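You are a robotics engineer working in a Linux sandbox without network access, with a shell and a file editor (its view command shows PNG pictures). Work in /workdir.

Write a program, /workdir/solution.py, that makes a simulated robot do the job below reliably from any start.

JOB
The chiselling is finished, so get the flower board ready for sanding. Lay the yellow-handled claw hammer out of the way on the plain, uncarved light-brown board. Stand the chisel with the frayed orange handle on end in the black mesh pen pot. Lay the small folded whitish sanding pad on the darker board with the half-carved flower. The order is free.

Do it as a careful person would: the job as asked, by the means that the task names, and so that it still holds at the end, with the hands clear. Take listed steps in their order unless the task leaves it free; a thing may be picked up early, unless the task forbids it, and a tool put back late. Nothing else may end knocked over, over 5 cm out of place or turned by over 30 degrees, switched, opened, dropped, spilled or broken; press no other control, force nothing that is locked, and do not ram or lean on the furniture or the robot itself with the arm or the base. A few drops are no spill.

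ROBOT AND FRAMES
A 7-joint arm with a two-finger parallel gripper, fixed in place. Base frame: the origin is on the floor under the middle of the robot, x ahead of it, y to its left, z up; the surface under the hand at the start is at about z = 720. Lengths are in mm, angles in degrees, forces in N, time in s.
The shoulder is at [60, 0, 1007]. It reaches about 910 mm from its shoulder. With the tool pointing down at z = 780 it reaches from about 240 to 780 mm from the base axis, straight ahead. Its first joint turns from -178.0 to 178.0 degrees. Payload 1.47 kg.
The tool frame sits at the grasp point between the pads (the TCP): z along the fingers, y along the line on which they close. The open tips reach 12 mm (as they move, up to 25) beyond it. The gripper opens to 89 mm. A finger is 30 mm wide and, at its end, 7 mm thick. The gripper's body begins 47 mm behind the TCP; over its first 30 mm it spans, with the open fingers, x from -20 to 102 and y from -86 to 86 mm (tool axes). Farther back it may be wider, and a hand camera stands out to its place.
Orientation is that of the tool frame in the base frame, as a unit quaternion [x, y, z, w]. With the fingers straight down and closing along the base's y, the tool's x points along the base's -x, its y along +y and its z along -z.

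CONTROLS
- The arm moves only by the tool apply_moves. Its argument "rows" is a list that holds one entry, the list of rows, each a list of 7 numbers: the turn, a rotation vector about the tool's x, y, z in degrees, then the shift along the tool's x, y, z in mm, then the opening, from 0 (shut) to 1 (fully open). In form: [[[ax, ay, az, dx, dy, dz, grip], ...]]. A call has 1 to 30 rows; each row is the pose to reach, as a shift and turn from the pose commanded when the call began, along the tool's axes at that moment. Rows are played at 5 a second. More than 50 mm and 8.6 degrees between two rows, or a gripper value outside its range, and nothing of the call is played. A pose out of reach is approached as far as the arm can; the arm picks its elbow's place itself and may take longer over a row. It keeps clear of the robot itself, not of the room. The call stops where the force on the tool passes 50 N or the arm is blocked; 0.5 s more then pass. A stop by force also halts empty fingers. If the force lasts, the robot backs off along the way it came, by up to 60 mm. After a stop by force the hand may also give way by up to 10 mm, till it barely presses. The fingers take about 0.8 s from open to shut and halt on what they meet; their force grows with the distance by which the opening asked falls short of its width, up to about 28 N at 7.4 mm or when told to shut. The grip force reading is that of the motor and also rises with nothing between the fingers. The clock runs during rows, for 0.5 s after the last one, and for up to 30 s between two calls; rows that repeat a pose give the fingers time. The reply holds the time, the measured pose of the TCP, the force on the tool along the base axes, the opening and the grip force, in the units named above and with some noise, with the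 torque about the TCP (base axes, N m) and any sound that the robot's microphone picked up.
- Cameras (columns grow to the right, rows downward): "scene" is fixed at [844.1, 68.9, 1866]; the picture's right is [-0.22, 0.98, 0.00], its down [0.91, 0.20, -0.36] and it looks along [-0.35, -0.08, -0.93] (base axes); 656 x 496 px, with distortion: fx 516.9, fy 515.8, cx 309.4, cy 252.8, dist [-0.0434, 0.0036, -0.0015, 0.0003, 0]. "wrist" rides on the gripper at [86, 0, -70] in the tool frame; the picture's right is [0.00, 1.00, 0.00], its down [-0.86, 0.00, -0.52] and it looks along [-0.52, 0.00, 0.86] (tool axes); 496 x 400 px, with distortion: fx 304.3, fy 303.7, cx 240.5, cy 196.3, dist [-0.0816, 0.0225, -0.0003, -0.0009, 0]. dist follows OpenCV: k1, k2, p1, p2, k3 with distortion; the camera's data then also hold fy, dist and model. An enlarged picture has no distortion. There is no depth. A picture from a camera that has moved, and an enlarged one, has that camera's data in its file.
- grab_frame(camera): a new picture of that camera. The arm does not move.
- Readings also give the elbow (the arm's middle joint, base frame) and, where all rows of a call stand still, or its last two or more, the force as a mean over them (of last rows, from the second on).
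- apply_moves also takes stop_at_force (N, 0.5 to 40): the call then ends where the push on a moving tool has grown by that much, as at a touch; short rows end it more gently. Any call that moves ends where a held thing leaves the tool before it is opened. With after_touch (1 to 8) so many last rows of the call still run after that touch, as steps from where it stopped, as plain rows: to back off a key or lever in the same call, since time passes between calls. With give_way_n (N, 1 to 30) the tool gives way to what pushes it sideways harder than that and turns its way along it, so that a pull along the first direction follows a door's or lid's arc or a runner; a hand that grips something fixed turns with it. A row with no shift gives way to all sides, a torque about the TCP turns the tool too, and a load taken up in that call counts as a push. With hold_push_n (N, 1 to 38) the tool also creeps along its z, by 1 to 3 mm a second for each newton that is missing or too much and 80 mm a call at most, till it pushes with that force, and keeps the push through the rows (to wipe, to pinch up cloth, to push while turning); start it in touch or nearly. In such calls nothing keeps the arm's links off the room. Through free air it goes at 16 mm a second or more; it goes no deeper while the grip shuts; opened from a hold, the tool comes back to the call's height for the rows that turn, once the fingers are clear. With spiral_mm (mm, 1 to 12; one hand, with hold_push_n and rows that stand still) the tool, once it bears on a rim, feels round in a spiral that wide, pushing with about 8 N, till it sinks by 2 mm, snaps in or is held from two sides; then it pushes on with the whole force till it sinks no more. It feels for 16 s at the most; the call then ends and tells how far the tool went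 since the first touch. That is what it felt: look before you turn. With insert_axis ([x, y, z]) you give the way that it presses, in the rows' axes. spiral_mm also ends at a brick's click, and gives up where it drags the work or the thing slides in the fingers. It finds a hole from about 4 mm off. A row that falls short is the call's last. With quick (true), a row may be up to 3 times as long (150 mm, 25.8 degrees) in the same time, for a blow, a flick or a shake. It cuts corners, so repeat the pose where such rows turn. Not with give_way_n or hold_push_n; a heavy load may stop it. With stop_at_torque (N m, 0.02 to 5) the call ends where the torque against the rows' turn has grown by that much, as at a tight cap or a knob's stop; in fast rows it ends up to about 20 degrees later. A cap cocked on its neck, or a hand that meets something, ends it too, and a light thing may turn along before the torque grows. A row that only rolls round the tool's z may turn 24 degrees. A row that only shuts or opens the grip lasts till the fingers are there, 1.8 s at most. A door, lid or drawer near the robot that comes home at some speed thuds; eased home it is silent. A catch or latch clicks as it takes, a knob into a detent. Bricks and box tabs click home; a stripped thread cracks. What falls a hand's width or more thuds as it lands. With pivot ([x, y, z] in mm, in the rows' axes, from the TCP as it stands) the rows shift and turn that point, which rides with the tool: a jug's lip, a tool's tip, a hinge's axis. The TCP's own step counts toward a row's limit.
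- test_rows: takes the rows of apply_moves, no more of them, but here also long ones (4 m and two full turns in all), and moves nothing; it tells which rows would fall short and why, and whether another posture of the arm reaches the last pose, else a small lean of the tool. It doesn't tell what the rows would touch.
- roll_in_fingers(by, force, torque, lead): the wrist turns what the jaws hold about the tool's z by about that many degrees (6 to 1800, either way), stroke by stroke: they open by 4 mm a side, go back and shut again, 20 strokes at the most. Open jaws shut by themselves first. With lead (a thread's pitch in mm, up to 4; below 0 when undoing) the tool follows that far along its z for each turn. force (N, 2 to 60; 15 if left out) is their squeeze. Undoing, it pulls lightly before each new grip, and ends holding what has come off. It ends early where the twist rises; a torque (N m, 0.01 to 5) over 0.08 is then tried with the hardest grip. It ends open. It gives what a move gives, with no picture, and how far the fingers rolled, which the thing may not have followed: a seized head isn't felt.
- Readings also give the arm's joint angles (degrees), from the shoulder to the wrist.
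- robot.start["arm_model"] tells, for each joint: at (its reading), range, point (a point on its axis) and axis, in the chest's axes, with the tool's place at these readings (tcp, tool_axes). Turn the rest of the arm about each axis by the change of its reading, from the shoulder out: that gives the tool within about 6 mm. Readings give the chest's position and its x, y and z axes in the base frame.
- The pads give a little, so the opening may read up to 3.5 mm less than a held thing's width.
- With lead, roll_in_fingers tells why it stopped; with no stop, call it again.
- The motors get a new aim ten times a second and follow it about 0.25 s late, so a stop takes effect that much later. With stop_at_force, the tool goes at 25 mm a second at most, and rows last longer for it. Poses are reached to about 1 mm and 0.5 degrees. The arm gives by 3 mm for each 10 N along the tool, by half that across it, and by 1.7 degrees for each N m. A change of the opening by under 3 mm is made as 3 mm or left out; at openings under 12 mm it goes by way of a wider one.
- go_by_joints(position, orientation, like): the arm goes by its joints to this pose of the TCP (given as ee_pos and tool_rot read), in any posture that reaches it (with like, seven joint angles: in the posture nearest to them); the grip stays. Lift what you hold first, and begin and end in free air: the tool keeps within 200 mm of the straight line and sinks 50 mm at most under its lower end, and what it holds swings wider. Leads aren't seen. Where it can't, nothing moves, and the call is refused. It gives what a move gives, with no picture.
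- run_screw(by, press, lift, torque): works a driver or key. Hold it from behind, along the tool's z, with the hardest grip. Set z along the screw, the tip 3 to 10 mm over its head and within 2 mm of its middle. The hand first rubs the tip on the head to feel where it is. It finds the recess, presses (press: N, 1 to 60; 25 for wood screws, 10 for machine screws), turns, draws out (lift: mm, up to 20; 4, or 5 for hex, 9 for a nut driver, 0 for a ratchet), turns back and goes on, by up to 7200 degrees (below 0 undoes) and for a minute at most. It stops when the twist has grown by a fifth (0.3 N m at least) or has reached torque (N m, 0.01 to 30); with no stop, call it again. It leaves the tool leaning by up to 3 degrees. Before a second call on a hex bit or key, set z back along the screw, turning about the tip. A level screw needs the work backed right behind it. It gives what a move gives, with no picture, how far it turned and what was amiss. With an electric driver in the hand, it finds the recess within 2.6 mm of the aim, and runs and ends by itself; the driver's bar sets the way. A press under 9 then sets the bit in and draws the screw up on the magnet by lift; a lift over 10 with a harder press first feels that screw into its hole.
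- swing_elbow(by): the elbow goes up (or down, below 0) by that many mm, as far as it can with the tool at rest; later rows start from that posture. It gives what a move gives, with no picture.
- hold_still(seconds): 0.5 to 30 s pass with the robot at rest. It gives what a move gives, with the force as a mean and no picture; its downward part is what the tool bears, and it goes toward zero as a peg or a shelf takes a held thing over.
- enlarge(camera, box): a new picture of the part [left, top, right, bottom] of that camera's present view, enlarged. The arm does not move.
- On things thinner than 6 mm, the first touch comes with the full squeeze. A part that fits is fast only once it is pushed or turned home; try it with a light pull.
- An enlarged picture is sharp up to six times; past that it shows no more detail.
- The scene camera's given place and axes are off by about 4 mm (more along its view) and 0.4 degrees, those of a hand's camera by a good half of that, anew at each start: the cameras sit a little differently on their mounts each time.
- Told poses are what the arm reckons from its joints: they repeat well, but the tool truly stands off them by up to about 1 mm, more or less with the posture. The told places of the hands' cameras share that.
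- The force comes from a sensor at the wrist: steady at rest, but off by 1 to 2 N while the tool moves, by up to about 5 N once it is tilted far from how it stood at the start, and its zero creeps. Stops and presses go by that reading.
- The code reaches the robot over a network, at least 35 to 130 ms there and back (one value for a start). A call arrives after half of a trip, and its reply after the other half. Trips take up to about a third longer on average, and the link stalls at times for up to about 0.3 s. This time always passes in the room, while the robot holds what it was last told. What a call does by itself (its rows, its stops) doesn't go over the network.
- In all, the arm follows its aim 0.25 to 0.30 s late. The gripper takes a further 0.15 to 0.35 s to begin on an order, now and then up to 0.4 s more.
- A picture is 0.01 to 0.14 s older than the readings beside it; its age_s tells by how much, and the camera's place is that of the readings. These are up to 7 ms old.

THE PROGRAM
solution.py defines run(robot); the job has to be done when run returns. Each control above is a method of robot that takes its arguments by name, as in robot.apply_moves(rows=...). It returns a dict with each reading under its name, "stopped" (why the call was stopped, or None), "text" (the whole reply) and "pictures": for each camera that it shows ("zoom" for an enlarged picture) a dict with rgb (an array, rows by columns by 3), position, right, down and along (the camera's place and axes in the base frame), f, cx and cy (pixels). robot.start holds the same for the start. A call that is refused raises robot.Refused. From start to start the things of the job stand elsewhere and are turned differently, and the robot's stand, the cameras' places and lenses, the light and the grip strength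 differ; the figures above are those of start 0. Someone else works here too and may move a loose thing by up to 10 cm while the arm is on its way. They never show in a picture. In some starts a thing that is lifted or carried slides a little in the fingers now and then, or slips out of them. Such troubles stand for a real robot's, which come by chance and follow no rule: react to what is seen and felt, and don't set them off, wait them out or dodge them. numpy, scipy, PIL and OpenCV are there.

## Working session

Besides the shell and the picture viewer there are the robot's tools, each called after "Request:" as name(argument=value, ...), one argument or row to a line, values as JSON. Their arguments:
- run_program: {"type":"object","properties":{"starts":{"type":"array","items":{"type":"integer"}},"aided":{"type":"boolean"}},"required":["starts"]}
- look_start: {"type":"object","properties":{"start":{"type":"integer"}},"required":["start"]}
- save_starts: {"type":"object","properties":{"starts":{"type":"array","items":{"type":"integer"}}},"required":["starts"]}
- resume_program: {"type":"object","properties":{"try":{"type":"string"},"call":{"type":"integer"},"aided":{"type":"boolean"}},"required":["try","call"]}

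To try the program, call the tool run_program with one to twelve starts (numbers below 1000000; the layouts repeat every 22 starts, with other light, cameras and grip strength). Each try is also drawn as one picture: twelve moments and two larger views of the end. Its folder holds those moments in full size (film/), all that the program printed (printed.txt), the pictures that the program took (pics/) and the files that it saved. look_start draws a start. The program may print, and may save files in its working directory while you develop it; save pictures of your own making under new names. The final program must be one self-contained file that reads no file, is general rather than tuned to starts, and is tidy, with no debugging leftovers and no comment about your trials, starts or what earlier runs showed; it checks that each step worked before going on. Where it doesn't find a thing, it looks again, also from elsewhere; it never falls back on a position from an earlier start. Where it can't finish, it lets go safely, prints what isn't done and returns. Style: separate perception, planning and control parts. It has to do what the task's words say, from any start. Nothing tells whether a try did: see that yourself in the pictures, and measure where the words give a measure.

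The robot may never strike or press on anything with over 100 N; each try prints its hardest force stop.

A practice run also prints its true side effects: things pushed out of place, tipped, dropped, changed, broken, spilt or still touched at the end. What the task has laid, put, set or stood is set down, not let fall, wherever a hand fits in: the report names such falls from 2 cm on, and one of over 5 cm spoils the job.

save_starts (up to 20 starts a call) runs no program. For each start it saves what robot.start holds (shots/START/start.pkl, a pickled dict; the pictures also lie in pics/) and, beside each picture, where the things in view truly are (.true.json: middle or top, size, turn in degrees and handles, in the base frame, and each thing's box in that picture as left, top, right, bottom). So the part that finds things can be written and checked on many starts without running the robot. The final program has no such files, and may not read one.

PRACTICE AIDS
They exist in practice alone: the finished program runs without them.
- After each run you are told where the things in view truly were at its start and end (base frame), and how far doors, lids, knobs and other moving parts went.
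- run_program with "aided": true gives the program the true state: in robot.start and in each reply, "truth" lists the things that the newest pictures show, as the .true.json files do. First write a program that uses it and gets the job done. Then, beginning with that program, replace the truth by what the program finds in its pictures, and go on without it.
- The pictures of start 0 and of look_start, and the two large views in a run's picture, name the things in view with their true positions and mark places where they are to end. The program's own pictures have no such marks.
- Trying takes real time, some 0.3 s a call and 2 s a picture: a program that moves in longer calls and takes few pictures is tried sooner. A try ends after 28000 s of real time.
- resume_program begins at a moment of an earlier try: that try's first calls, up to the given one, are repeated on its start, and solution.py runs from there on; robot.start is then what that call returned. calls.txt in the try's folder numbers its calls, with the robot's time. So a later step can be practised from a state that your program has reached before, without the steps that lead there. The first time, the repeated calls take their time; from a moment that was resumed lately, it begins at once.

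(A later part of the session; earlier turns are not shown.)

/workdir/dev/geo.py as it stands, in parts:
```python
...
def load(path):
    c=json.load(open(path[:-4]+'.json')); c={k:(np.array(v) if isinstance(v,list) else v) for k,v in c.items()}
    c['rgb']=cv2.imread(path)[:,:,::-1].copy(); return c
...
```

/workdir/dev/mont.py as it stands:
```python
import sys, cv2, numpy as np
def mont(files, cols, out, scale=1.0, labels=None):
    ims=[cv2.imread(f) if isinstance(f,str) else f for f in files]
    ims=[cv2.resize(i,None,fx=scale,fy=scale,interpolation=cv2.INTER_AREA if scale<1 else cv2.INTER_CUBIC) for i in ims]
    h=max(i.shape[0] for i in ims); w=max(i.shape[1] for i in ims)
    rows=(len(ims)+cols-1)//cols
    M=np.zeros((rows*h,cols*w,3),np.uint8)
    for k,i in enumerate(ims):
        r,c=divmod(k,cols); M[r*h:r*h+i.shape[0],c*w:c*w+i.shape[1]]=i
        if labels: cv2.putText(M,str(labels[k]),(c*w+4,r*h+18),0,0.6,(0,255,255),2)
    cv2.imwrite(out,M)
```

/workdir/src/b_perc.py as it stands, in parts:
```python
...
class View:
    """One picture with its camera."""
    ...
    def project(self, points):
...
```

Request:
run_program(
  starts=[401,402,403,404,405,406,407,408,409,410,411,412],
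  aided=false,
)

```text
start 401: the program ran to its end; ended at 143 s after 71 calls; force stops 0; side effects: none; picture: runs/037_start401/film.png
truly, at the start (base frame, mm): claw hammer middle [697.0, 41.0, 734.0], turned 102.0 degrees; practice blank middle [712.0, 256.0, 729.0], turned -170.0 degrees; flat chisel with the frayed handle middle [578.0, -325.0, 734.0], turned 101.0 degrees; pen pot middle [400.0, 202.0, 769.0], turned -83.0 degrees; folded sanding pad middle [588.0, -219.0, 724.0]; half-carved flower board middle [381.0, -183.0, 729.0], turned 78.0 degrees; pink table cover middle [492.0, -225.0, 699.0], its own corners [[868.0, -503.0, 595.0], [868.0, 170.0, 720.0], [247.0, 158.0, 595.0], [214.0, -536.0, 560.0]], 76% lying open
truly, at the end (base frame, mm): claw hammer middle [727.0, 268.0, 751.0], turned 101.0 degrees; practice blank middle [712.0, 256.0, 729.0], turned -170.0 degrees; flat chisel with the frayed handle middle [385.0, 232.0, 830.0], turned -72.0 degrees; pen pot middle [396.0, 208.0, 769.0], turned -85.0 degrees; folded sanding pad middle [385.0, -176.0, 742.0]; half-carved flower board middle [381.0, -183.0, 729.0], turned 78.0 degrees
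done

start 402: the program ran to its end; ended at 165 s after 80 calls; force stops 0; side effects: none; picture: runs/037_start402/film.png
truly, at the start (base frame, mm): claw hammer middle [464.0, 592.0, 734.0], turned 147.0 degrees; practice blank middle [201.0, 632.0, 729.0], turned -131.0 degrees; flat chisel with the frayed handle middle [638.0, 248.0, 734.0], turned 145.0 degrees; pen pot middle [61.0, 412.0, 769.0], turned 44.0 degrees; folded sanding pad middle [571.0, 332.0, 724.0]; half-carved flower board middle [363.0, 256.0, 729.0], turned -51.0 degrees
truly, at the end (base frame, mm): claw hammer middle [204.0, 655.0, 751.0], turned 139.0 degrees; practice blank middle [201.0, 632.0, 729.0], turned -131.0 degrees; flat chisel with the frayed handle middle [27.0, 413.0, 830.0], turned 0.0 degrees; pen pot middle [54.0, 412.0, 769.0], turned 46.0 degrees; folded sanding pad middle [352.0, 274.0, 742.0]; half-carved flower board middle [363.0, 256.0, 729.0], turned -51.0 degrees
done

start 403: the program ran to its end; ended at 150 s after 71 calls; force stops 0; side effects: none; picture: runs/037_start403/film.png
truly, at the start (base frame, mm): claw hammer middle [570.0, 557.0, 734.0], turned 147.0 degrees; practice blank middle [337.0, 669.0, 729.0], turned -135.0 degrees; flat chisel with the frayed handle middle [744.0, 213.0, 734.0], turned 145.0 degrees; pen pot middle [264.0, 380.0, 769.0], turned 117.0 degrees; folded sanding pad middle [677.0, 296.0, 724.0]; half-carved flower board middle [468.0, 194.0, 729.0], turned 138.0 degrees
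truly, at the end (base frame, mm): claw hammer middle [342.0, 685.0, 751.0], turned 135.0 degrees; practice blank middle [337.0, 669.0, 729.0], turned -135.0 degrees; flat chisel with the frayed handle middle [233.0, 396.0, 830.0], turned -37.0 degrees; pen pot middle [257.0, 384.0, 769.0], turned 117.0 degrees; folded sanding pad middle [456.0, 201.0, 742.0]; half-carved flower board middle [468.0, 194.0, 729.0], turned 138.0 degrees
done

start 404: the program ran to its end; ended at 181 s after 85 calls; force stops 0; side effects: none; picture: runs/037_start404/film.png
truly, at the start (base frame, mm): claw hammer middle [499.0, 557.0, 734.0], turned 147.0 degrees; practice blank middle [289.0, 680.0, 729.0], turned -135.0 degrees; flat chisel with the frayed handle middle [673.0, 213.0, 734.0], turned 145.0 degrees; pen pot middle [181.0, 495.0, 769.0], turned 28.0 degrees; folded sanding pad middle [606.0, 296.0, 724.0]; half-carved flower board middle [328.0, 258.0, 729.0], turned -44.0 degrees; wrapped sweet middle [508.0, 441.0, 726.0], turned -175.0 degrees; pink table cover middle [542.0, 224.0, 699.0], its own corners [[1005.0, 293.0, 595.0], [529.0, 769.0, 720.0], [98.0, 321.0, 595.0], [564.0, -193.0, 561.0]], 76% lying open
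truly, at the end (base frame, mm): claw hammer middle [299.0, 698.0, 751.0], turned 135.0 degrees; practice blank middle [289.0, 679.0, 729.0], turned -135.0 degrees; flat chisel with the frayed handle middle [146.0, 507.0, 829.0], turned -24.0 degrees; pen pot middle [171.0, 497.0, 769.0], turned 27.0 degrees; folded sanding pad middle [317.0, 270.0, 742.0]; half-carved flower board middle [328.0, 258.0, 729.0], turned -44.0 degrees
hammer: it slipped out of the fingers
done

start 405: the program ran to its end; ended at 251 s after 117 calls; force stops 0; side effects: none; picture: runs/037_start405/film.png
truly, at the start (base frame, mm): claw hammer middle [534.0, 592.0, 734.0], turned 147.0 degrees; practice blank middle [301.0, 704.0, 729.0], turned -135.0 degrees; flat chisel with the frayed handle middle [709.0, 250.0, 734.0], turned 146.0 degrees; pen pot middle [119.0, 473.0, 769.0], turned -73.0 degrees; folded sanding pad middle [642.0, 332.0, 724.0]; half-carved flower board middle [367.0, 305.0, 729.0], turned -62.0 degrees
truly, at the end (base frame, mm): claw hammer middle [308.0, 720.0, 751.0], turned 135.0 degrees; practice blank middle [301.0, 704.0, 729.0], turned -135.0 degrees; flat chisel with the frayed handle middle [101.0, 475.0, 815.0], turned -8.0 degrees; pen pot middle [120.0, 472.0, 769.0], turned -69.0 degrees; folded sanding pad middle [358.0, 322.0, 742.0]; half-carved flower board middle [367.0, 305.0, 729.0], turned -62.0 degrees
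hammer: it slipped out of the fingers
pad: it slipped out of the fingers
pad: it slipped out of the fingers
done

start 406: the program ran to its end; ended at 150 s after 71 calls; force stops 0; side effects: none; picture: runs/037_start406/film.png
truly, at the start (base frame, mm): claw hammer middle [570.0, 557.0, 734.0], turned 147.0 degrees; practice blank middle [374.0, 633.0, 729.0], turned -139.0 degrees; flat chisel with the frayed handle middle [744.0, 213.0, 734.0], turned 145.0 degrees; pen pot middle [255.0, 418.0, 769.0], turned 114.0 degrees; folded sanding pad middle [677.0, 296.0, 724.0]; half-carved flower board middle [533.0, 235.0, 729.0], turned 135.0 degrees; wood chip middle [39.0, 541.0, 721.0], turned -60.0 degrees; wood chip middle [124.0, 612.0, 721.0], turned -116.0 degrees; pencil middle [67.0, 718.0, 724.0], turned 138.0 degrees
truly, at the end (base frame, mm): claw hammer middle [380.0, 652.0, 752.0], turned 133.0 degrees; practice blank middle [374.0, 633.0, 729.0], turned -139.0 degrees; flat chisel with the frayed handle middle [226.0, 437.0, 830.0], turned -39.0 degrees; pen pot middle [249.0, 421.0, 769.0], turned 115.0 degrees; folded sanding pad middle [529.0, 244.0, 742.0]; half-carved flower board middle [533.0, 235.0, 729.0], turned 135.0 degrees
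done

start 407: the program ran to its end; ended at 148 s after 71 calls; force stops 0; side effects: none; picture: runs/037_start407/film.png
truly, at the start (base frame, mm): claw hammer middle [499.0, 628.0, 734.0], turned 147.0 degrees; practice blank middle [187.0, 618.0, 729.0], turned 47.0 degrees; flat chisel with the frayed handle middle [673.0, 284.0, 734.0], turned 145.0 degrees; pen pot middle [211.0, 345.0, 769.0], turned -5.0 degrees; folded sanding pad middle [606.0, 367.0, 724.0]; half-carved flower board middle [451.0, 190.0, 729.0], turned -29.0 degrees
truly, at the end (base frame, mm): claw hammer middle [192.0, 636.0, 752.0], turned 137.0 degrees; practice blank middle [187.0, 618.0, 729.0], turned 47.0 degrees; flat chisel with the frayed handle middle [177.0, 361.0, 829.0], turned -31.0 degrees; pen pot middle [202.0, 349.0, 769.0], turned -4.0 degrees; folded sanding pad middle [433.0, 197.0, 742.0]; half-carved flower board middle [451.0, 190.0, 729.0], turned -29.0 degrees
done

start 408: the program ran to its end; ended at 141 s after 72 calls; force stops 0; side effects: none; picture: runs/037_start408/film.png
truly, at the start (base frame, mm): claw hammer middle [697.0, -9.0, 734.0], turned 102.0 degrees; practice blank middle [585.0, 207.0, 729.0], turned -11.0 degrees; flat chisel with the frayed handle middle [576.0, -375.0, 734.0], turned 100.0 degrees; pen pot middle [313.0, 183.0, 769.0], turned -176.0 degrees; folded sanding pad middle [588.0, -269.0, 724.0]; half-carved flower board middle [327.0, -142.0, 729.0], turned 92.0 degrees; pink table cover middle [491.0, -275.0, 699.0], its own corners [[868.0, -553.0, 595.0], [868.0, 120.0, 720.0], [246.0, 108.0, 595.0], [213.0, -587.0, 561.0]], 76% lying open; wrapped sweet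 middle [621.0, -98.0, 726.0], turned 140.0 degrees
truly, at the end (base frame, mm): claw hammer middle [602.0, 211.0, 752.0], turned 79.0 degrees; practice blank middle [585.0, 207.0, 729.0], turned -10.0 degrees; flat chisel with the frayed handle middle [294.0, 213.0, 830.0], turned -56.0 degrees; pen pot middle [309.0, 190.0, 769.0], turned -174.0 degrees; folded sanding pad middle [327.0, -131.0, 742.0]; half-carved flower board middle [327.0, -142.0, 729.0], turned 92.0 degrees
done

start 409: the program ran to its end; ended at 154 s after 71 calls; force stops 0; side effects: none; picture: runs/037_start409/film.png
truly, at the start (base frame, mm): claw hammer middle [499.0, 557.0, 734.0], turned 147.0 degrees; practice blank middle [243.0, 603.0, 729.0], turned 44.0 degrees; flat chisel with the frayed handle middle [673.0, 213.0, 734.0], turned 145.0 degrees; pen pot middle [170.0, 361.0, 769.0], turned 52.0 degrees; folded sanding pad middle [606.0, 296.0, 724.0]; half-carved flower board middle [463.0, 235.0, 729.0], turned 135.0 degrees; pink table cover middle [542.0, 224.0, 699.0], its own corners [[1005.0, 293.0, 595.0], [529.0, 769.0, 720.0], [98.0, 321.0, 595.0], [564.0, -193.0, 561.0]], 76% lying open; wrapped sweet middle [508.0, 441.0, 726.0], turned -175.0 degrees
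truly, at the end (base frame, mm): claw hammer middle [250.0, 619.0, 752.0], turned 135.0 degrees; practice blank middle [243.0, 603.0, 729.0], turned 44.0 degrees; flat chisel with the frayed handle middle [139.0, 375.0, 830.0], turned -27.0 degrees; pen pot middle [163.0, 364.0, 769.0], turned 54.0 degrees; folded sanding pad middle [456.0, 245.0, 742.0]; half-carved flower board middle [463.0, 235.0, 729.0], turned 135.0 degrees
done

start 410: the program ran to its end; ended at 151 s after 72 calls; force stops 0; side effects: none; picture: runs/037_start410/film.png
truly, at the start (base frame, mm): claw hammer middle [464.0, 592.0, 734.0], turned 147.0 degrees; practice blank middle [231.0, 704.0, 729.0], turned -135.0 degrees; flat chisel with the frayed handle middle [637.0, 248.0, 734.0], turned 145.0 degrees; pen pot middle [121.0, 453.0, 769.0], turned -63.0 degrees; folded sanding pad middle [571.0, 332.0, 724.0]; half-carved flower board middle [427.0, 270.0, 729.0], turned 135.0 degrees; wrapped sweet middle [473.0, 476.0, 726.0], turned -175.0 degrees
truly, at the end (base frame, mm): claw hammer middle [234.0, 718.0, 751.0], turned 136.0 degrees; practice blank middle [231.0, 704.0, 729.0], turned -135.0 degrees; flat chisel with the frayed handle middle [86.0, 459.0, 830.0], turned -15.0 degrees; pen pot middle [112.0, 454.0, 769.0], turned -63.0 degrees; folded sanding pad middle [417.0, 277.0, 742.0]; half-carved flower board middle [427.0, 270.0, 729.0], turned 135.0 degrees
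done

start 411: the program ran to its end; ended at 157 s after 71 calls; force stops 0; side effects: none; picture: runs/037_start411/film.png
truly, at the start (base frame, mm): claw hammer middle [499.0, 557.0, 734.0], turned 147.0 degrees; practice blank middle [266.0, 669.0, 729.0], turned -135.0 degrees; flat chisel with the frayed handle middle [673.0, 213.0, 734.0], turned 145.0 degrees; pen pot middle [153.0, 361.0, 769.0], turned 46.0 degrees; folded sanding pad middle [606.0, 296.0, 724.0]; half-carved flower board middle [429.0, 201.0, 729.0], turned 130.0 degrees; wood chip middle [53.0, 612.0, 721.0], turned -116.0 degrees
truly, at the end (base frame, mm): claw hammer middle [274.0, 684.0, 751.0], turned 135.0 degrees; practice blank middle [266.0, 669.0, 729.0], turned -135.0 degrees; flat chisel with the frayed handle middle [121.0, 371.0, 830.0], turned -17.0 degrees; pen pot middle [147.0, 363.0, 769.0], turned 46.0 degrees; folded sanding pad middle [424.0, 209.0, 742.0]; half-carved flower board middle [429.0, 201.0, 729.0], turned 130.0 degrees
done

start 412: the program ran to its end; ended at 160 s after 71 calls; force stops 0; side effects: none; picture: runs/037_start412/film.png
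truly, at the start (base frame, mm): claw hammer middle [499.0, 628.0, 734.0], turned 147.0 degrees; practice blank middle [266.0, 740.0, 729.0], turned -135.0 degrees; flat chisel with the frayed handle middle [673.0, 283.0, 734.0], turned 145.0 degrees; pen pot middle [166.0, 537.0, 769.0], turned -1.0 degrees; folded sanding pad middle [606.0, 367.0, 724.0]; half-carved flower board middle [463.0, 305.0, 729.0], turned 135.0 degrees; wood chip middle [-32.0, 612.0, 721.0], turned -60.0 degrees
truly, at the end (base frame, mm): claw hammer middle [272.0, 759.0, 751.0], turned 135.0 degrees; practice blank middle [266.0, 740.0, 729.0], turned -135.0 degrees; flat chisel with the frayed handle middle [133.0, 545.0, 830.0], turned -21.0 degrees; pen pot middle [158.0, 537.0, 769.0], turned -4.0 degrees; folded sanding pad middle [455.0, 315.0, 742.0]; half-carved flower board middle [463.0, 305.0, 729.0], turned 135.0 degrees
done
```

```bash
cd /workdir; for r in 402 405; do ls runs/037_start$r/pics | grep png | tr '\n' ' '; echo; done; sed -n 60,82p runs/037_start402/calls.txt | tr '\n' ';'; echo; sed -n 25,75p runs/037_start405/calls.txt | tr '\n' ';'
```

```text
000_scene.png 000_wrist.png 002_scene.png 006_wrist.png 008_wrist.png 015_scene.png 017_scene.png 026_scene.png 030_wrist.png 032_wrist.png 043_wrist.png 048_wrist.png 053_wrist.png 058_wrist.png 071_wrist.png 075_scene.png 079_wrist.png 081_wrist.png 087_scene.png 089_scene.png 095_wrist.png 100_scene.png 
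000_scene.png 000_wrist.png 002_scene.png 006_wrist.png 008_wrist.png 015_scene.png 023_scene.png 027_wrist.png 029_wrist.png 036_scene.png 038_scene.png 047_scene.png 051_wrist.png 053_wrist.png 064_wrist.png 070_wrist.png 082_wrist.png 086_scene.png 090_wrist.png 092_wrist.png 103_scene.png 107_wrist.png 109_wrist.png 119_scene.png 122_wrist.png 124_wrist.png 131_scene.png 133_scene.png 138_wrist.png 143_scene.png 
60 132.4 s go_by_joints;61 134.6 s apply_moves;62 134.7 s grab_frame;63 136.1 s apply_moves;64 136.2 s grab_frame;65 137.4 s apply_moves;66 140.4 s apply_moves;67 142.2 s apply_moves;68 144.4 s apply_moves;69 144.6 s grab_frame;70 148.3 s apply_moves;71 148.4 s grab_frame;72 149.5 s apply_moves;73 153.9 s apply_moves;74 155.3 s apply_moves;75 156.6 s apply_moves;76 156.6 s grab_frame;77 158.8 s apply_moves;78 162.0 s apply_moves;79 165.0 s go_by_joints;80 165.1 s grab_frame;
25 53.5 s apply_moves;26 55.5 s apply_moves;27 58.3 s apply_moves;28 58.4 s grab_frame;29 61.9 s apply_moves;30 62.0 s grab_frame;31 63.5 s apply_moves;32 67.9 s apply_moves;33 69.9 s apply_moves;34 71.9 s apply_moves;35 75.0 s apply_moves;36 79.0 s go_by_joints;37 79.1 s grab_frame;38 86.3 s go_by_joints;39 88.9 s apply_moves;40 89.0 s grab_frame;41 90.5 s apply_moves;42 90.5 s grab_frame;43 92.0 s apply_moves;44 95.0 s apply_moves;45 96.8 s apply_moves;46 99.0 s apply_moves;47 102.9 s apply_moves;48 106.7 s apply_moves;49 110.9 s apply_moves;50 111.0 s grab_frame;51 114.2 s apply_moves;52 115.8 s apply_moves;53 120.4 s apply_moves;54 120.5 s grab_frame;55 122.1 s apply_moves;56 125.8 s apply_moves;57 126.8 s apply_moves;58 129.4 s apply_moves;59 131.0 s apply_moves;60 133.1 s apply_moves;61 135.9 s apply_moves;62 137.5 s apply_moves;63 141.7 s apply_moves;64 141.8 s grab_frame;65 144.4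 s apply_moves;66 147.2 s go_by_joints;67 147.3 s grab_frame;68 154.4 s go_by_joints;69 156.8 s apply_moves;70 156.9 s grab_frame;71 158.4 s apply_moves;72 158.5 s grab_frame;73 159.7 s apply_moves;74 162.7 s apply_moves;75 165.3 s apply_moves;
```

View /workdir/runs/037_start405/film.png

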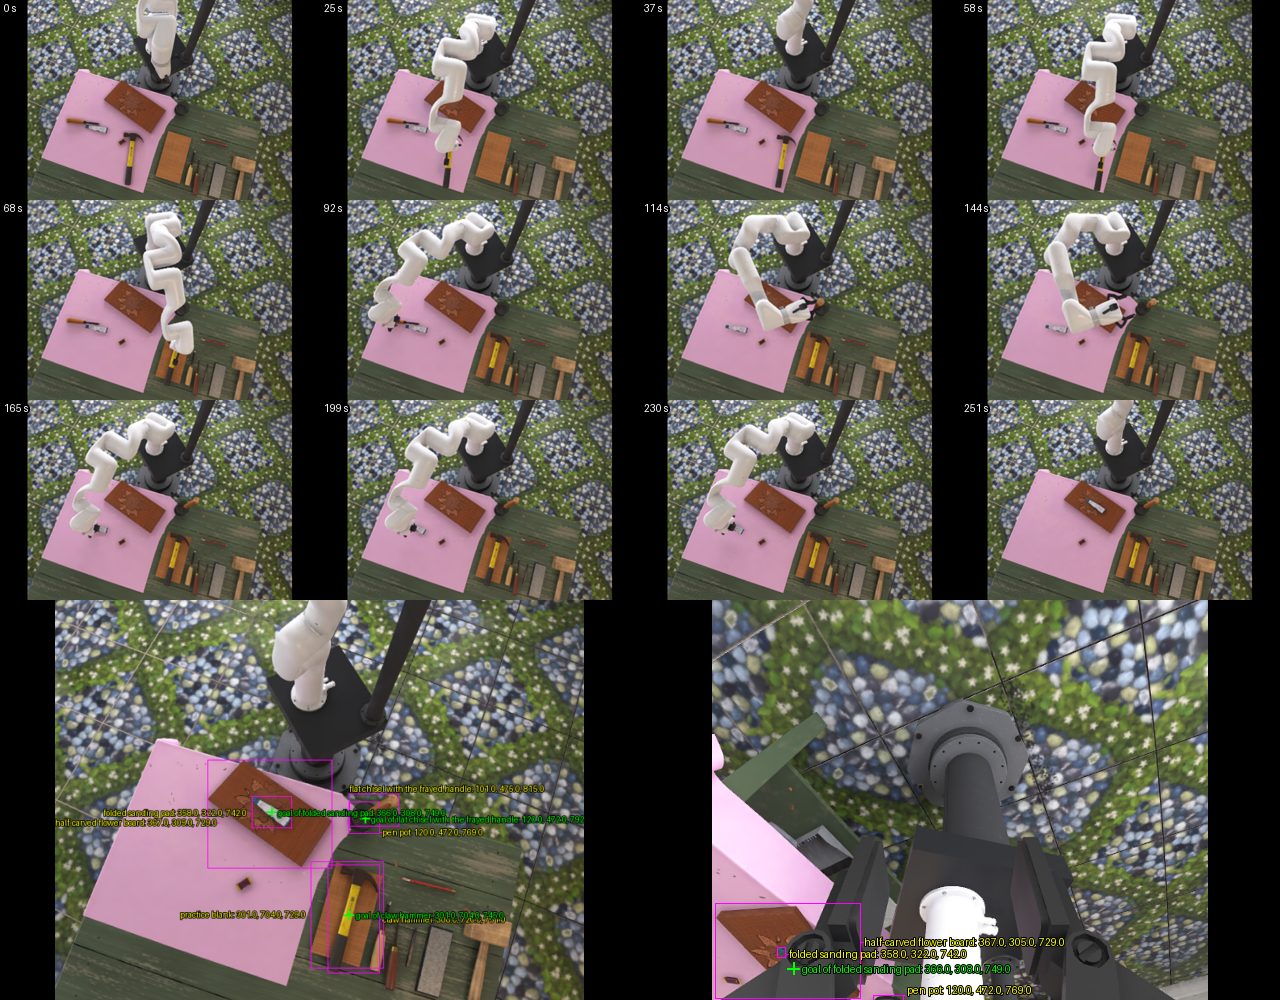

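```bash
cd /workdir && python3 - <<'E'
from PIL import Image
fs=[f'runs/037_start405/pics/{n}_wrist.png' for n in ('053','064','070','082')]+[f'runs/037_start402/pics/{n}_wrist.png' for n in ('043','048','053','058')]
W,H=496,400
im=Image.new('RGB',(W*4,H*2))
for i,f in enumerate(fs):
    im.paste(Image.open(f).convert('RGB').resize((W,H)),((i%4)*W,(i//4)*H))
im.save('dev/o.png')
E
sed -n 30,58p runs/037_start402/calls.txt | tr '\n' ';'; echo; grep -n "held_chisel\|shows_mesh" runs/035_start205/log.txt; L=$(grep -n "shows_mesh" runs/035_start205/log.txt | tail -1 | cut -d: -f1); sed -n "$((L-4)),$((L+14))p" runs/035_start205/log.txt | cut -c1-190
```

```text
30 61.6 s apply_moves;31 65.6 s apply_moves;32 69.7 s apply_moves;33 73.5 s apply_moves;34 73.6 s grab_frame;35 76.8 s apply_moves;36 78.5 s apply_moves;37 83.1 s apply_moves;38 83.2 s grab_frame;39 85.3 s apply_moves;40 86.9 s apply_moves;41 89.9 s apply_moves;42 90.0 s grab_frame;43 93.0 s apply_moves;44 94.7 s apply_moves;45 99.3 s apply_moves;46 99.4 s grab_frame;47 100.9 s apply_moves;48 104.6 s apply_moves;49 105.6 s apply_moves;50 108.2 s apply_moves;51 109.7 s apply_moves;52 111.6 s apply_moves;53 114.2 s apply_moves;54 115.8 s apply_moves;55 120.2 s apply_moves;56 120.3 s grab_frame;57 122.8 s apply_moves;58 126.5 s go_by_joints;
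80:     held_chisel (array([15.7,  8.7, -2.2]), array([15.5,  6.7,  1.9]))
86:     shows_mesh True
87:     held_chisel (array([15.5,  6.7,  1.9]), array([15.8,  8.4,  6.6]))
48 apply 12  t 109.4 [326.9, 344.8, 987.9] o 151 -0 84 F [0.3, 0.6, -1.1] T [0.03, -0.04, 0.2] w 29.7 28.1 q [-35, 64, 77, 109, 18, 83, -109]  
49 apply 5  t 111.0 [261.4, 380.9, 986.7] o 152 0 83 F [0.4, 0.6, -1.2] T [0.04, -0.04, 0.21] w 29.7 27.8 q [-34, 61, 80, 120, 21, 72, -110]  
50 apply 20 4 t 115.7 [261.2, 381.0, 890.7] o 152 -0 84 F [0.2, 0.7, -1.0] T [0.02, -0.07, 0.22] w 29.7 28.0 q [-29, 68, 69, 118, 15, 68, -118]  
51 grab_frame {'camera': 'wrist'}
     shows_mesh True
     held_chisel (array([15.5,  6.7,  1.9]), array([15.8,  8.4,  6.6]))
52 apply 4 4 t 117.3 [261.4, 381.4, 880.0] o 152 0 79 F [0.0, 0.5, -1.1] T [0.02, -0.05, 0.18] w 29.7 27.8 q [-28, 65, 69, 120, 14, 66, -117]  
53 apply 25 2 t 120.8 [261.2, 381.4, 868.5] o 152 0 79 F [0.3, 0.9, 0.6] T [0.04, -0.04, 0.22] w 29.7 28.1 q [-28, 66, 68, 119, 13, 66, -118] stopped in row 14: the force on the tool changed
54 apply 2  t 121.8 [261.0, 381.2, 870.4] o 152 0 79 F [0.4, 0.8, -1.1] T [0.02, -0.04, 0.24] w 29.7 27.8 q [-28, 66, 68, 119, 13, 66, -117]  
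55 apply 10 5 t 124.4 [244.1, 389.9, 870.2] o 152 0 79 F [0.4, 0.5, -1.0] T [0.02, -0.07, 0.19] w 29.7 27.2 q [-27, 66, 69, 122, 14, 63, -117]  
56 apply 7 2 t 126.2 [244.4, 389.9, 868.5] o 152 0 79 F [0.4, 0.4, 0.9] T [0.01, -0.05, 0.18] w 29.7 27.5 q [-27, 66, 69, 122, 14, 62, -118] stopped in row 6: the force on the tool changed b
57 apply 3  t 128.2 [244.3, 389.8, 868.2] o 152 0 79 F [0.3, 0.5, 0.0] T [0.04, -0.03, 0.18] w 35.6 0.0 q [-27, 66, 69, 122, 14, 63, -118]  
58 apply 5  t 130.8 [244.4, 389.8, 868.2] o 152 0 79 F [0.3, 0.5, -0.1] T [0.03, -0.01, 0.19] w 88.8 0.0 q [-27, 66, 69, 122, 14, 63, -118]  
59 apply 5 5 t 132.5 [244.1, 389.6, 844.4] o 152 0 79 F [0.2, 0.6, 0.1] T [0.02, -0.04, 0.18] w 88.8 0.1 q [-25, 68, 66, 120, 12, 62, -119]  
60 apply 18  t 136.7 [367.7, 323.4, 844.1] o 152 0 79 F [0.1, 0.6, 0.0] T [0.03, -0.02, 0.19] w 88.8 0.1 q [-27, 71, 62, 99, 8, 84, -119]  
61 grab_frame {'camera': 'wrist'}
     shows_standing_chisel True
62 apply 9  t 139.3 [367.9, 324.5, 1060.1] o 152 0 79 F [0.2, 0.6, -0.1] T [0.04, -0.02, 0.2] w 88.8 0.0 q [-34, 56, 79, 97, 21, 94, -104]  
63 go_by   t 142.9 [164.2, -386.1, 1059.1] o -75 -0 0 F [-0.3, 0.4, 0.2] T [-0.06, -0.05, 0.0] w 88.8 0.0 q [-75, -15, 0, 118, 0, 78, 0]  
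```

View /workdir/dev/o.png

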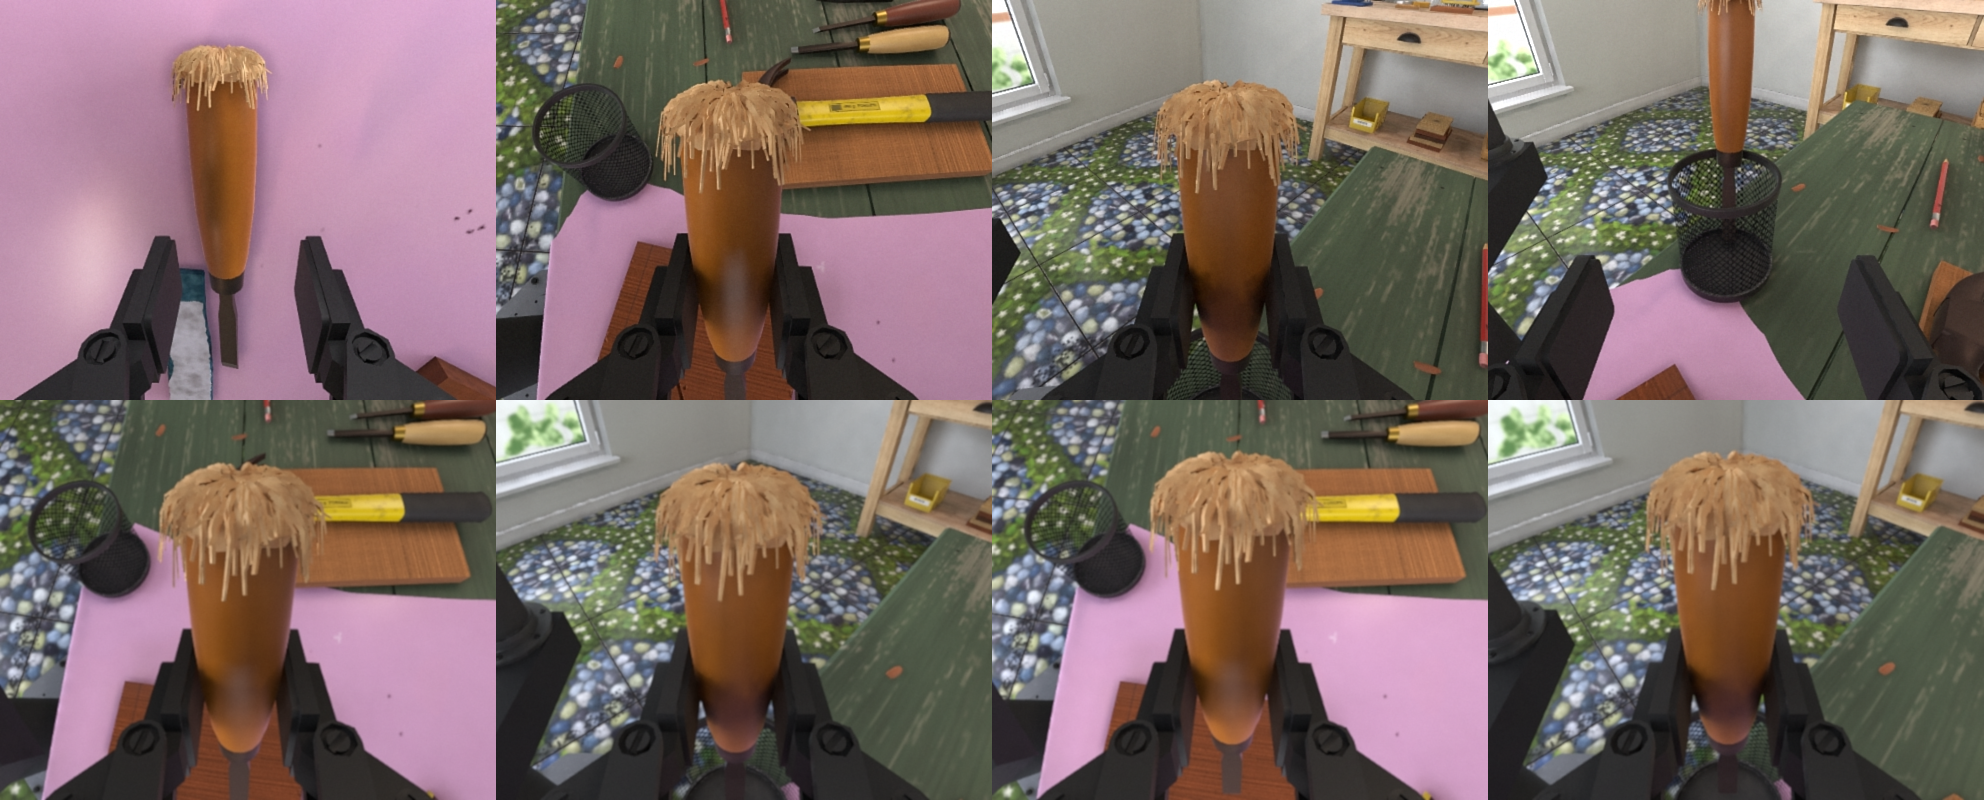

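```bash
cd /workdir && ls runs/037_start405/film; python3 - <<'E'
exec(open('dev/lib.py').read())
from PIL import Image, ImageDraw
fs=[f'runs/037_start405/pics/{n}_scene.png' for n in ('047','086','103','119','131','143')]
v=View(load(fs[0])); c=v.project(np.array([110,472,800.]))
im=Image.new('RGB',(420*4,420*2))
fl=sorted(glob.glob('runs/037_start405/film/*'))
for i,f in enumerate(fs[:2]+fl[7:9]+fs[2:]):
    t=Image.open(f).convert('RGB'); k=t.width/v.width
    t=t.crop([int(x*k) for x in (c[0]-42,c[1]-42,c[0]+42,c[1]+42)]).resize((420,420),Image.BICUBIC)
    ImageDraw.Draw(t).text((5,5),f.split('/')[-1],fill='white')
    im.paste(t,((i%4)*420,(i//4)*420))
im.save('dev/o.png')
E
```

```text
00_0s.png
01_25s.png
02_37s.png
03_58s.png
04_68s.png
05_92s.png
06_114s.png
07_144s.png
08_165s.png
09_199s.png
10_230s.png
11_251s.png
```

View /workdir/dev/o.png

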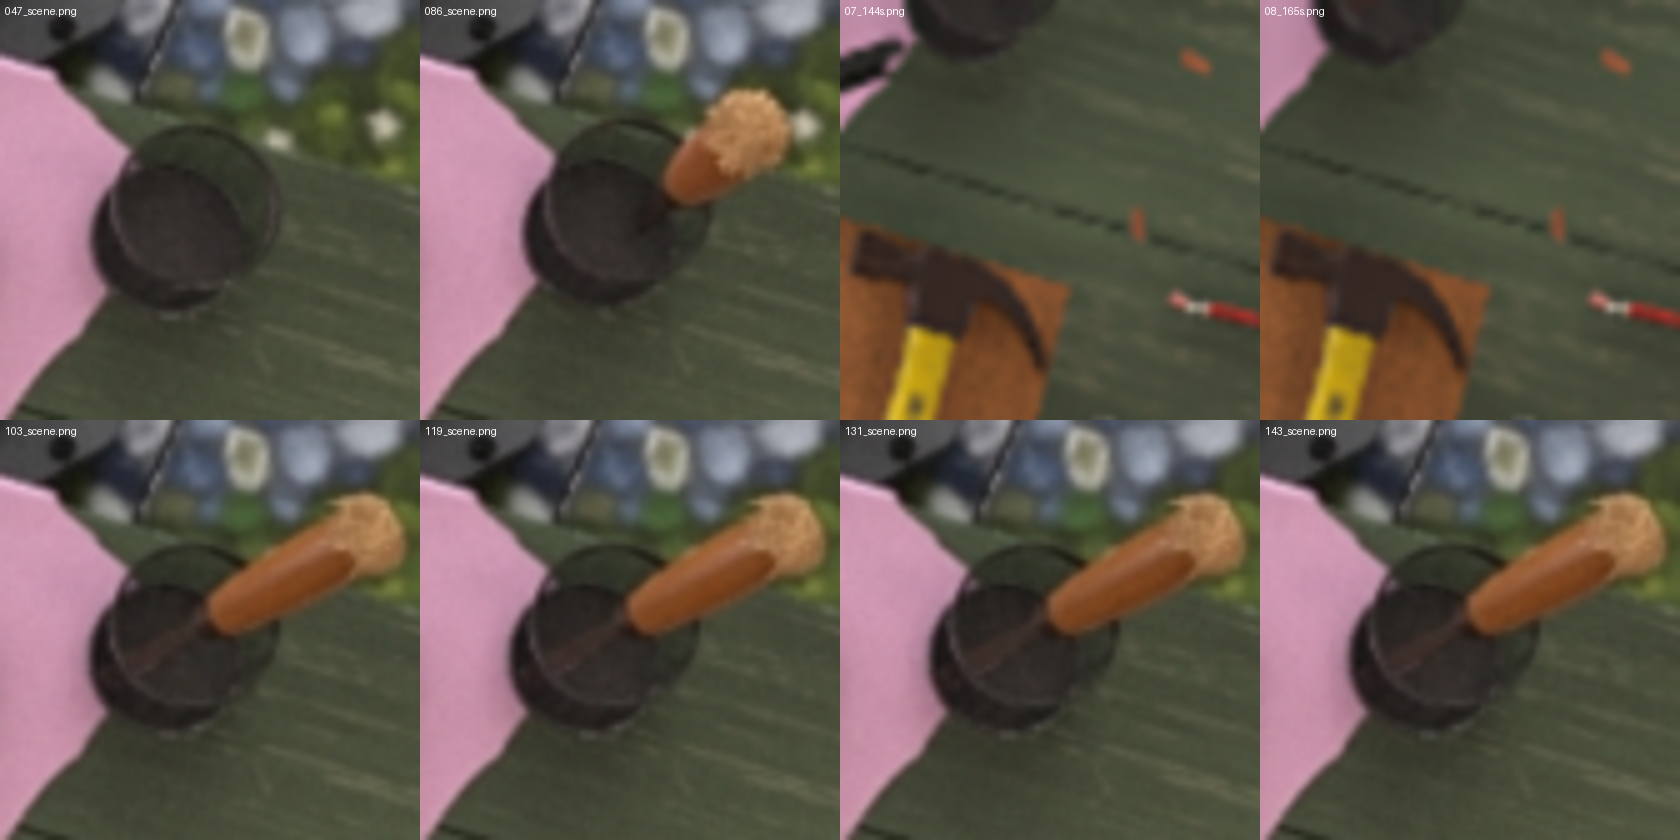

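Request:
run_program(
  starts=[5013,6128,7239,8344,9451,10562,21673,32784,43895,54906,65017,76129],
  aided=false,
)

```text
start 5013: the program ran to its end; ended at 155 s after 72 calls; force stops 0; side effects: none; picture: runs/038_start5013/film.png
truly, at the start (base frame, mm): claw hammer middle [499.0, 557.0, 734.0], turned 147.0 degrees; practice blank middle [266.0, 669.0, 729.0], turned -135.0 degrees; flat chisel with the frayed handle middle [673.0, 213.0, 734.0], turned 145.0 degrees; pen pot middle [182.0, 435.0, 769.0], turned 112.0 degrees; folded sanding pad middle [606.0, 296.0, 724.0]; half-carved flower board middle [347.0, 209.0, 729.0], turned 121.0 degrees; wrapped sweet middle [508.0, 441.0, 726.0], turned -175.0 degrees
truly, at the end (base frame, mm): claw hammer middle [273.0, 683.0, 751.0], turned 136.0 degrees; practice blank middle [266.0, 669.0, 729.0], turned -135.0 degrees; flat chisel with the frayed handle middle [147.0, 449.0, 830.0], turned -29.0 degrees; pen pot middle [172.0, 438.0, 769.0], turned 112.0 degrees; folded sanding pad middle [343.0, 219.0, 742.0]; half-carved flower board middle [347.0, 209.0, 729.0], turned 121.0 degrees
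done

start 6128: the program ran to its end; ended at 180 s after 86 calls; force stops 0; side effects: none; picture: runs/038_start6128/film.png
truly, at the start (base frame, mm): claw hammer middle [697.0, -9.0, 734.0], turned 102.0 degrees; practice blank middle [585.0, 207.0, 729.0], turned -10.0 degrees; flat chisel with the frayed handle middle [576.0, -375.0, 734.0], turned 100.0 degrees; pen pot middle [313.0, 183.0, 769.0], turned -176.0 degrees; folded sanding pad middle [588.0, -269.0, 724.0]; half-carved flower board middle [327.0, -141.0, 729.0], turned 92.0 degrees
truly, at the end (base frame, mm): claw hammer middle [603.0, 207.0, 752.0], turned 80.0 degrees; practice blank middle [585.0, 207.0, 729.0], turned -10.0 degrees; flat chisel with the frayed handle middle [295.0, 210.0, 829.0], turned -57.0 degrees; pen pot middle [311.0, 187.0, 769.0], turned -176.0 degrees; folded sanding pad middle [325.0, -129.0, 742.0]; half-carved flower board middle [327.0, -141.0, 729.0], turned 92.0 degrees
hammer: it slipped out of the fingers
done

start 7239: the program ran to its end; ended at 145 s after 71 calls; force stops 0; side effects: none; picture: runs/038_start7239/film.png
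truly, at the start (base frame, mm): claw hammer middle [499.0, 557.0, 734.0], turned 147.0 degrees; practice blank middle [315.0, 717.0, 729.0], turned -137.0 degrees; flat chisel with the frayed handle middle [673.0, 213.0, 734.0], turned 145.0 degrees; pen pot middle [187.0, 366.0, 769.0], turned -68.0 degrees; folded sanding pad middle [606.0, 296.0, 724.0]; half-carved flower board middle [452.0, 174.0, 729.0], turned 146.0 degrees; wood chip middle [-32.0, 541.0, 721.0], turned -60.0 degrees; wood chip middle [53.0, 612.0, 721.0], turned -116.0 degrees
truly, at the end (base frame, mm): claw hammer middle [322.0, 735.0, 751.0], turned 132.0 degrees; practice blank middle [315.0, 717.0, 729.0], turned -137.0 degrees; flat chisel with the frayed handle middle [154.0, 377.0, 830.0], turned -24.0 degrees; pen pot middle [179.0, 368.0, 769.0], turned -68.0 degrees; folded sanding pad middle [442.0, 181.0, 742.0]; half-carved flower board middle [452.0, 174.0, 729.0], turned 146.0 degrees
done

start 8344: the program ran to its end; ended at 147 s after 72 calls; force stops 0; side effects: none; picture: runs/038_start8344/film.png
truly, at the start (base frame, mm): claw hammer middle [464.0, 592.0, 734.0], turned 147.0 degrees; practice blank middle [201.0, 632.0, 729.0], turned -131.0 degrees; flat chisel with the frayed handle middle [639.0, 250.0, 734.0], turned 146.0 degrees; pen pot middle [61.0, 412.0, 769.0], turned 44.0 degrees; folded sanding pad middle [571.0, 332.0, 724.0]; half-carved flower board middle [363.0, 256.0, 729.0], turned -51.0 degrees
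truly, at the end (base frame, mm): claw hammer middle [207.0, 652.0, 751.0], turned 139.0 degrees; practice blank middle [201.0, 632.0, 729.0], turned -131.0 degrees; flat chisel with the frayed handle middle [25.0, 416.0, 830.0], turned -12.0 degrees; pen pot middle [52.0, 412.0, 769.0], turned 46.0 degrees; folded sanding pad middle [353.0, 275.0, 742.0]; half-carved flower board middle [363.0, 256.0, 729.0], turned -51.0 degrees
done

start 9451: the program ran to its end; ended at 169 s after 77 calls; force stops 0; side effects: none; picture: runs/038_start9451/film.png
truly, at the start (base frame, mm): claw hammer middle [499.0, 557.0, 734.0], turned 147.0 degrees; practice blank middle [243.0, 603.0, 729.0], turned 44.0 degrees; flat chisel with the frayed handle middle [673.0, 213.0, 734.0], turned 145.0 degrees; pen pot middle [170.0, 361.0, 769.0], turned 52.0 degrees; folded sanding pad middle [606.0, 296.0, 724.0]; half-carved flower board middle [463.0, 235.0, 729.0], turned 135.0 degrees
truly, at the end (base frame, mm): claw hammer middle [249.0, 617.0, 752.0], turned 134.0 degrees; practice blank middle [243.0, 603.0, 729.0], turned 44.0 degrees; flat chisel with the frayed handle middle [135.0, 372.0, 830.0], turned -28.0 degrees; pen pot middle [161.0, 365.0, 769.0], turned 51.0 degrees; folded sanding pad middle [474.0, 250.0, 742.0]; half-carved flower board middle [466.0, 238.0, 729.0], turned 135.0 degrees
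done

start 10562: the program ran to its end; ended at 150 s after 71 calls; force stops 0; side effects: none; picture: runs/038_start10562/film.png
truly, at the start (base frame, mm): claw hammer middle [570.0, 557.0, 734.0], turned 147.0 degrees; practice blank middle [337.0, 669.0, 729.0], turned -135.0 degrees; flat chisel with the frayed handle middle [744.0, 213.0, 734.0], turned 145.0 degrees; pen pot middle [351.0, 390.0, 769.0], turned -134.0 degrees; folded sanding pad middle [677.0, 296.0, 724.0]; half-carved flower board middle [518.0, 117.0, 729.0], turned -48.0 degrees; pink table cover middle [613.0, 224.0, 699.0], its own corners [[1075.0, 293.0, 595.0], [600.0, 769.0, 720.0], [169.0, 321.0, 595.0], [628.0, -188.0, 559.0]], 76% lying open
truly, at the end (base frame, mm): claw hammer middle [343.0, 685.0, 751.0], turned 135.0 degrees; practice blank middle [337.0, 669.0, 729.0], turned -135.0 degrees; flat chisel with the frayed handle middle [324.0, 410.0, 830.0], turned -44.0 degrees; pen pot middle [345.0, 394.0, 769.0], turned -134.0 degrees; folded sanding pad middle [505.0, 130.0, 742.0]; half-carved flower board middle [518.0, 117.0, 729.0], turned -48.0 degrees
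done

start 21673: the program ran to its end; ended at 150 s after 71 calls; force stops 0; side effects: none; picture: runs/038_start21673/film.png
truly, at the start (base frame, mm): claw hammer middle [499.0, 628.0, 734.0], turned 147.0 degrees; practice blank middle [266.0, 740.0, 729.0], turned -135.0 degrees; flat chisel with the frayed handle middle [673.0, 283.0, 734.0], turned 145.0 degrees; pen pot middle [195.0, 444.0, 769.0], turned 20.0 degrees; folded sanding pad middle [606.0, 367.0, 724.0]; half-carved flower board middle [463.0, 305.0, 729.0], turned 135.0 degrees; pink table cover middle [542.0, 294.0, 699.0], its own corners [[1005.0, 364.0, 595.0], [529.0, 840.0, 720.0], [98.0, 392.0, 595.0], [566.0, -121.0, 560.0]], 76% lying open
truly, at the end (base frame, mm): claw hammer middle [272.0, 757.0, 751.0], turned 136.0 degrees; practice blank middle [266.0, 740.0, 729.0], turned -135.0 degrees; flat chisel with the frayed handle middle [162.0, 458.0, 830.0], turned -25.0 degrees; pen pot middle [186.0, 448.0, 769.0], turned 21.0 degrees; folded sanding pad middle [455.0, 312.0, 742.0]; half-carved flower board middle [463.0, 305.0, 729.0], turned 135.0 degrees
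done

start 32784: the program ran to its end; ended at 151 s after 72 calls; force stops 0; side effects: none; picture: runs/038_start32784/film.png
truly, at the start (base frame, mm): claw hammer middle [499.0, 557.0, 734.0], turned 147.0 degrees; practice blank middle [299.0, 687.0, 729.0], turned -131.0 degrees; flat chisel with the frayed handle middle [673.0, 213.0, 734.0], turned 145.0 degrees; pen pot middle [110.0, 377.0, 769.0], turned -12.0 degrees; folded sanding pad middle [606.0, 296.0, 724.0]; half-carved flower board middle [399.0, 213.0, 729.0], turned -35.0 degrees
truly, at the end (base frame, mm): claw hammer middle [305.0, 703.0, 751.0], turned 138.0 degrees; practice blank middle [299.0, 687.0, 729.0], turned -131.0 degrees; flat chisel with the frayed handle middle [75.0, 386.0, 830.0], turned -20.0 degrees; pen pot middle [101.0, 378.0, 769.0], turned -11.0 degrees; folded sanding pad middle [385.0, 230.0, 742.0]; half-carved flower board middle [399.0, 213.0, 729.0], turned -35.0 degrees
done

start 43895: the program ran to its end; ended at 149 s after 72 calls; force stops 0; side effects: none; picture: runs/038_start43895/film.png
truly, at the start (base frame, mm): claw hammer middle [697.0, 41.0, 734.0], turned 102.0 degrees; practice blank middle [712.0, 256.0, 729.0], turned -170.0 degrees; flat chisel with the frayed handle middle [578.0, -325.0, 734.0], turned 101.0 degrees; pen pot middle [400.0, 202.0, 769.0], turned -83.0 degrees; folded sanding pad middle [588.0, -219.0, 724.0]; half-carved flower board middle [381.0, -183.0, 729.0], turned 78.0 degrees; pink table cover middle [492.0, -225.0, 699.0], its own corners [[868.0, -503.0, 595.0], [868.0, 170.0, 720.0], [247.0, 158.0, 595.0], [214.0, -536.0, 560.0]], 76% lying open
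truly, at the end (base frame, mm): claw hammer middle [728.0, 267.0, 751.0], turned 100.0 degrees; practice blank middle [712.0, 256.0, 729.0], turned -170.0 degrees; flat chisel with the frayed handle middle [384.0, 232.0, 830.0], turned -73.0 degrees; pen pot middle [397.0, 208.0, 769.0], turned -85.0 degrees; folded sanding pad middle [385.0, -175.0, 742.0]; half-carved flower board middle [381.0, -183.0, 729.0], turned 78.0 degrees
done

start 54906: the program ran to its end; ended at 153 s after 71 calls; force stops 0; side effects: none; picture: runs/038_start54906/film.png
truly, at the start (base frame, mm): claw hammer middle [499.0, 628.0, 734.0], turned 147.0 degrees; practice blank middle [266.0, 740.0, 729.0], turned -135.0 degrees; flat chisel with the frayed handle middle [673.0, 283.0, 734.0], turned 145.0 degrees; pen pot middle [166.0, 537.0, 769.0], turned -1.0 degrees; folded sanding pad middle [606.0, 367.0, 724.0]; half-carved flower board middle [463.0, 305.0, 729.0], turned 135.0 degrees
truly, at the end (base frame, mm): claw hammer middle [274.0, 757.0, 751.0], turned 135.0 degrees; practice blank middle [266.0, 740.0, 729.0], turned -135.0 degrees; flat chisel with the frayed handle middle [134.0, 545.0, 830.0], turned -20.0 degrees; pen pot middle [159.0, 537.0, 769.0], turned -3.0 degrees; folded sanding pad middle [456.0, 316.0, 742.0]; half-carved flower board middle [463.0, 305.0, 729.0], turned 135.0 degrees
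done

start 65017: the program ran to its end; ended at 152 s after 71 calls; force stops 0; side effects: none; picture: runs/038_start65017/film.png
truly, at the start (base frame, mm): claw hammer middle [570.0, 557.0, 734.0], turned 147.0 degrees; practice blank middle [337.0, 669.0, 729.0], turned -135.0 degrees; flat chisel with the frayed handle middle [744.0, 213.0, 734.0], turned 145.0 degrees; pen pot middle [264.0, 380.0, 769.0], turned 117.0 degrees; folded sanding pad middle [677.0, 296.0, 724.0]; half-carved flower board middle [468.0, 194.0, 729.0], turned 138.0 degrees; pink table cover middle [613.0, 224.0, 699.0], its own corners [[1075.0, 293.0, 595.0], [600.0, 769.0, 720.0], [169.0, 321.0, 595.0], [634.0, -186.0, 558.0]], 76% lying open; wrapped sweet middle [579.0, 441.0, 726.0], turned -175.0 degrees
truly, at the end (base frame, mm): claw hammer middle [344.0, 685.0, 751.0], turned 135.0 degrees; practice blank middle [337.0, 669.0, 729.0], turned -135.0 degrees; flat chisel with the frayed handle middle [236.0, 400.0, 830.0], turned -41.0 degrees; pen pot middle [258.0, 384.0, 769.0], turned 119.0 degrees; folded sanding pad middle [457.0, 202.0, 742.0]; half-carved flower board middle [468.0, 194.0, 729.0], turned 138.0 degrees
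done

start 76129: the program ran to its end; ended at 161 s after 72 calls; force stops 0; side effects: none; picture: runs/038_start76129/film.png
truly, at the start (base frame, mm): claw hammer middle [534.0, 592.0, 734.0], turned 147.0 degrees; practice blank middle [301.0, 704.0, 729.0], turned -135.0 degrees; flat chisel with the frayed handle middle [709.0, 250.0, 734.0], turned 146.0 degrees; pen pot middle [119.0, 473.0, 769.0], turned -73.0 degrees; folded sanding pad middle [642.0, 332.0, 724.0]; half-carved flower board middle [367.0, 305.0, 729.0], turned -62.0 degrees; wrapped sweet middle [544.0, 476.0, 726.0], turned -175.0 degrees; pink table cover middle [578.0, 259.0, 699.0], its own corners [[1040.0, 328.0, 595.0], [564.0, 805.0, 720.0], [134.0, 357.0, 595.0], [597.0, -156.0, 560.0]], 76% lying open
truly, at the end (base frame, mm): claw hammer middle [309.0, 722.0, 751.0], turned 135.0 degrees; practice blank middle [301.0, 704.0, 729.0], turned -135.0 degrees; flat chisel with the frayed handle middle [86.0, 478.0, 829.0], turned -20.0 degrees; pen pot middle [113.0, 473.0, 769.0], turned -73.0 degrees; folded sanding pad middle [358.0, 323.0, 742.0]; half-carved flower board middle [367.0, 305.0, 729.0], turned -62.0 degrees
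done
```

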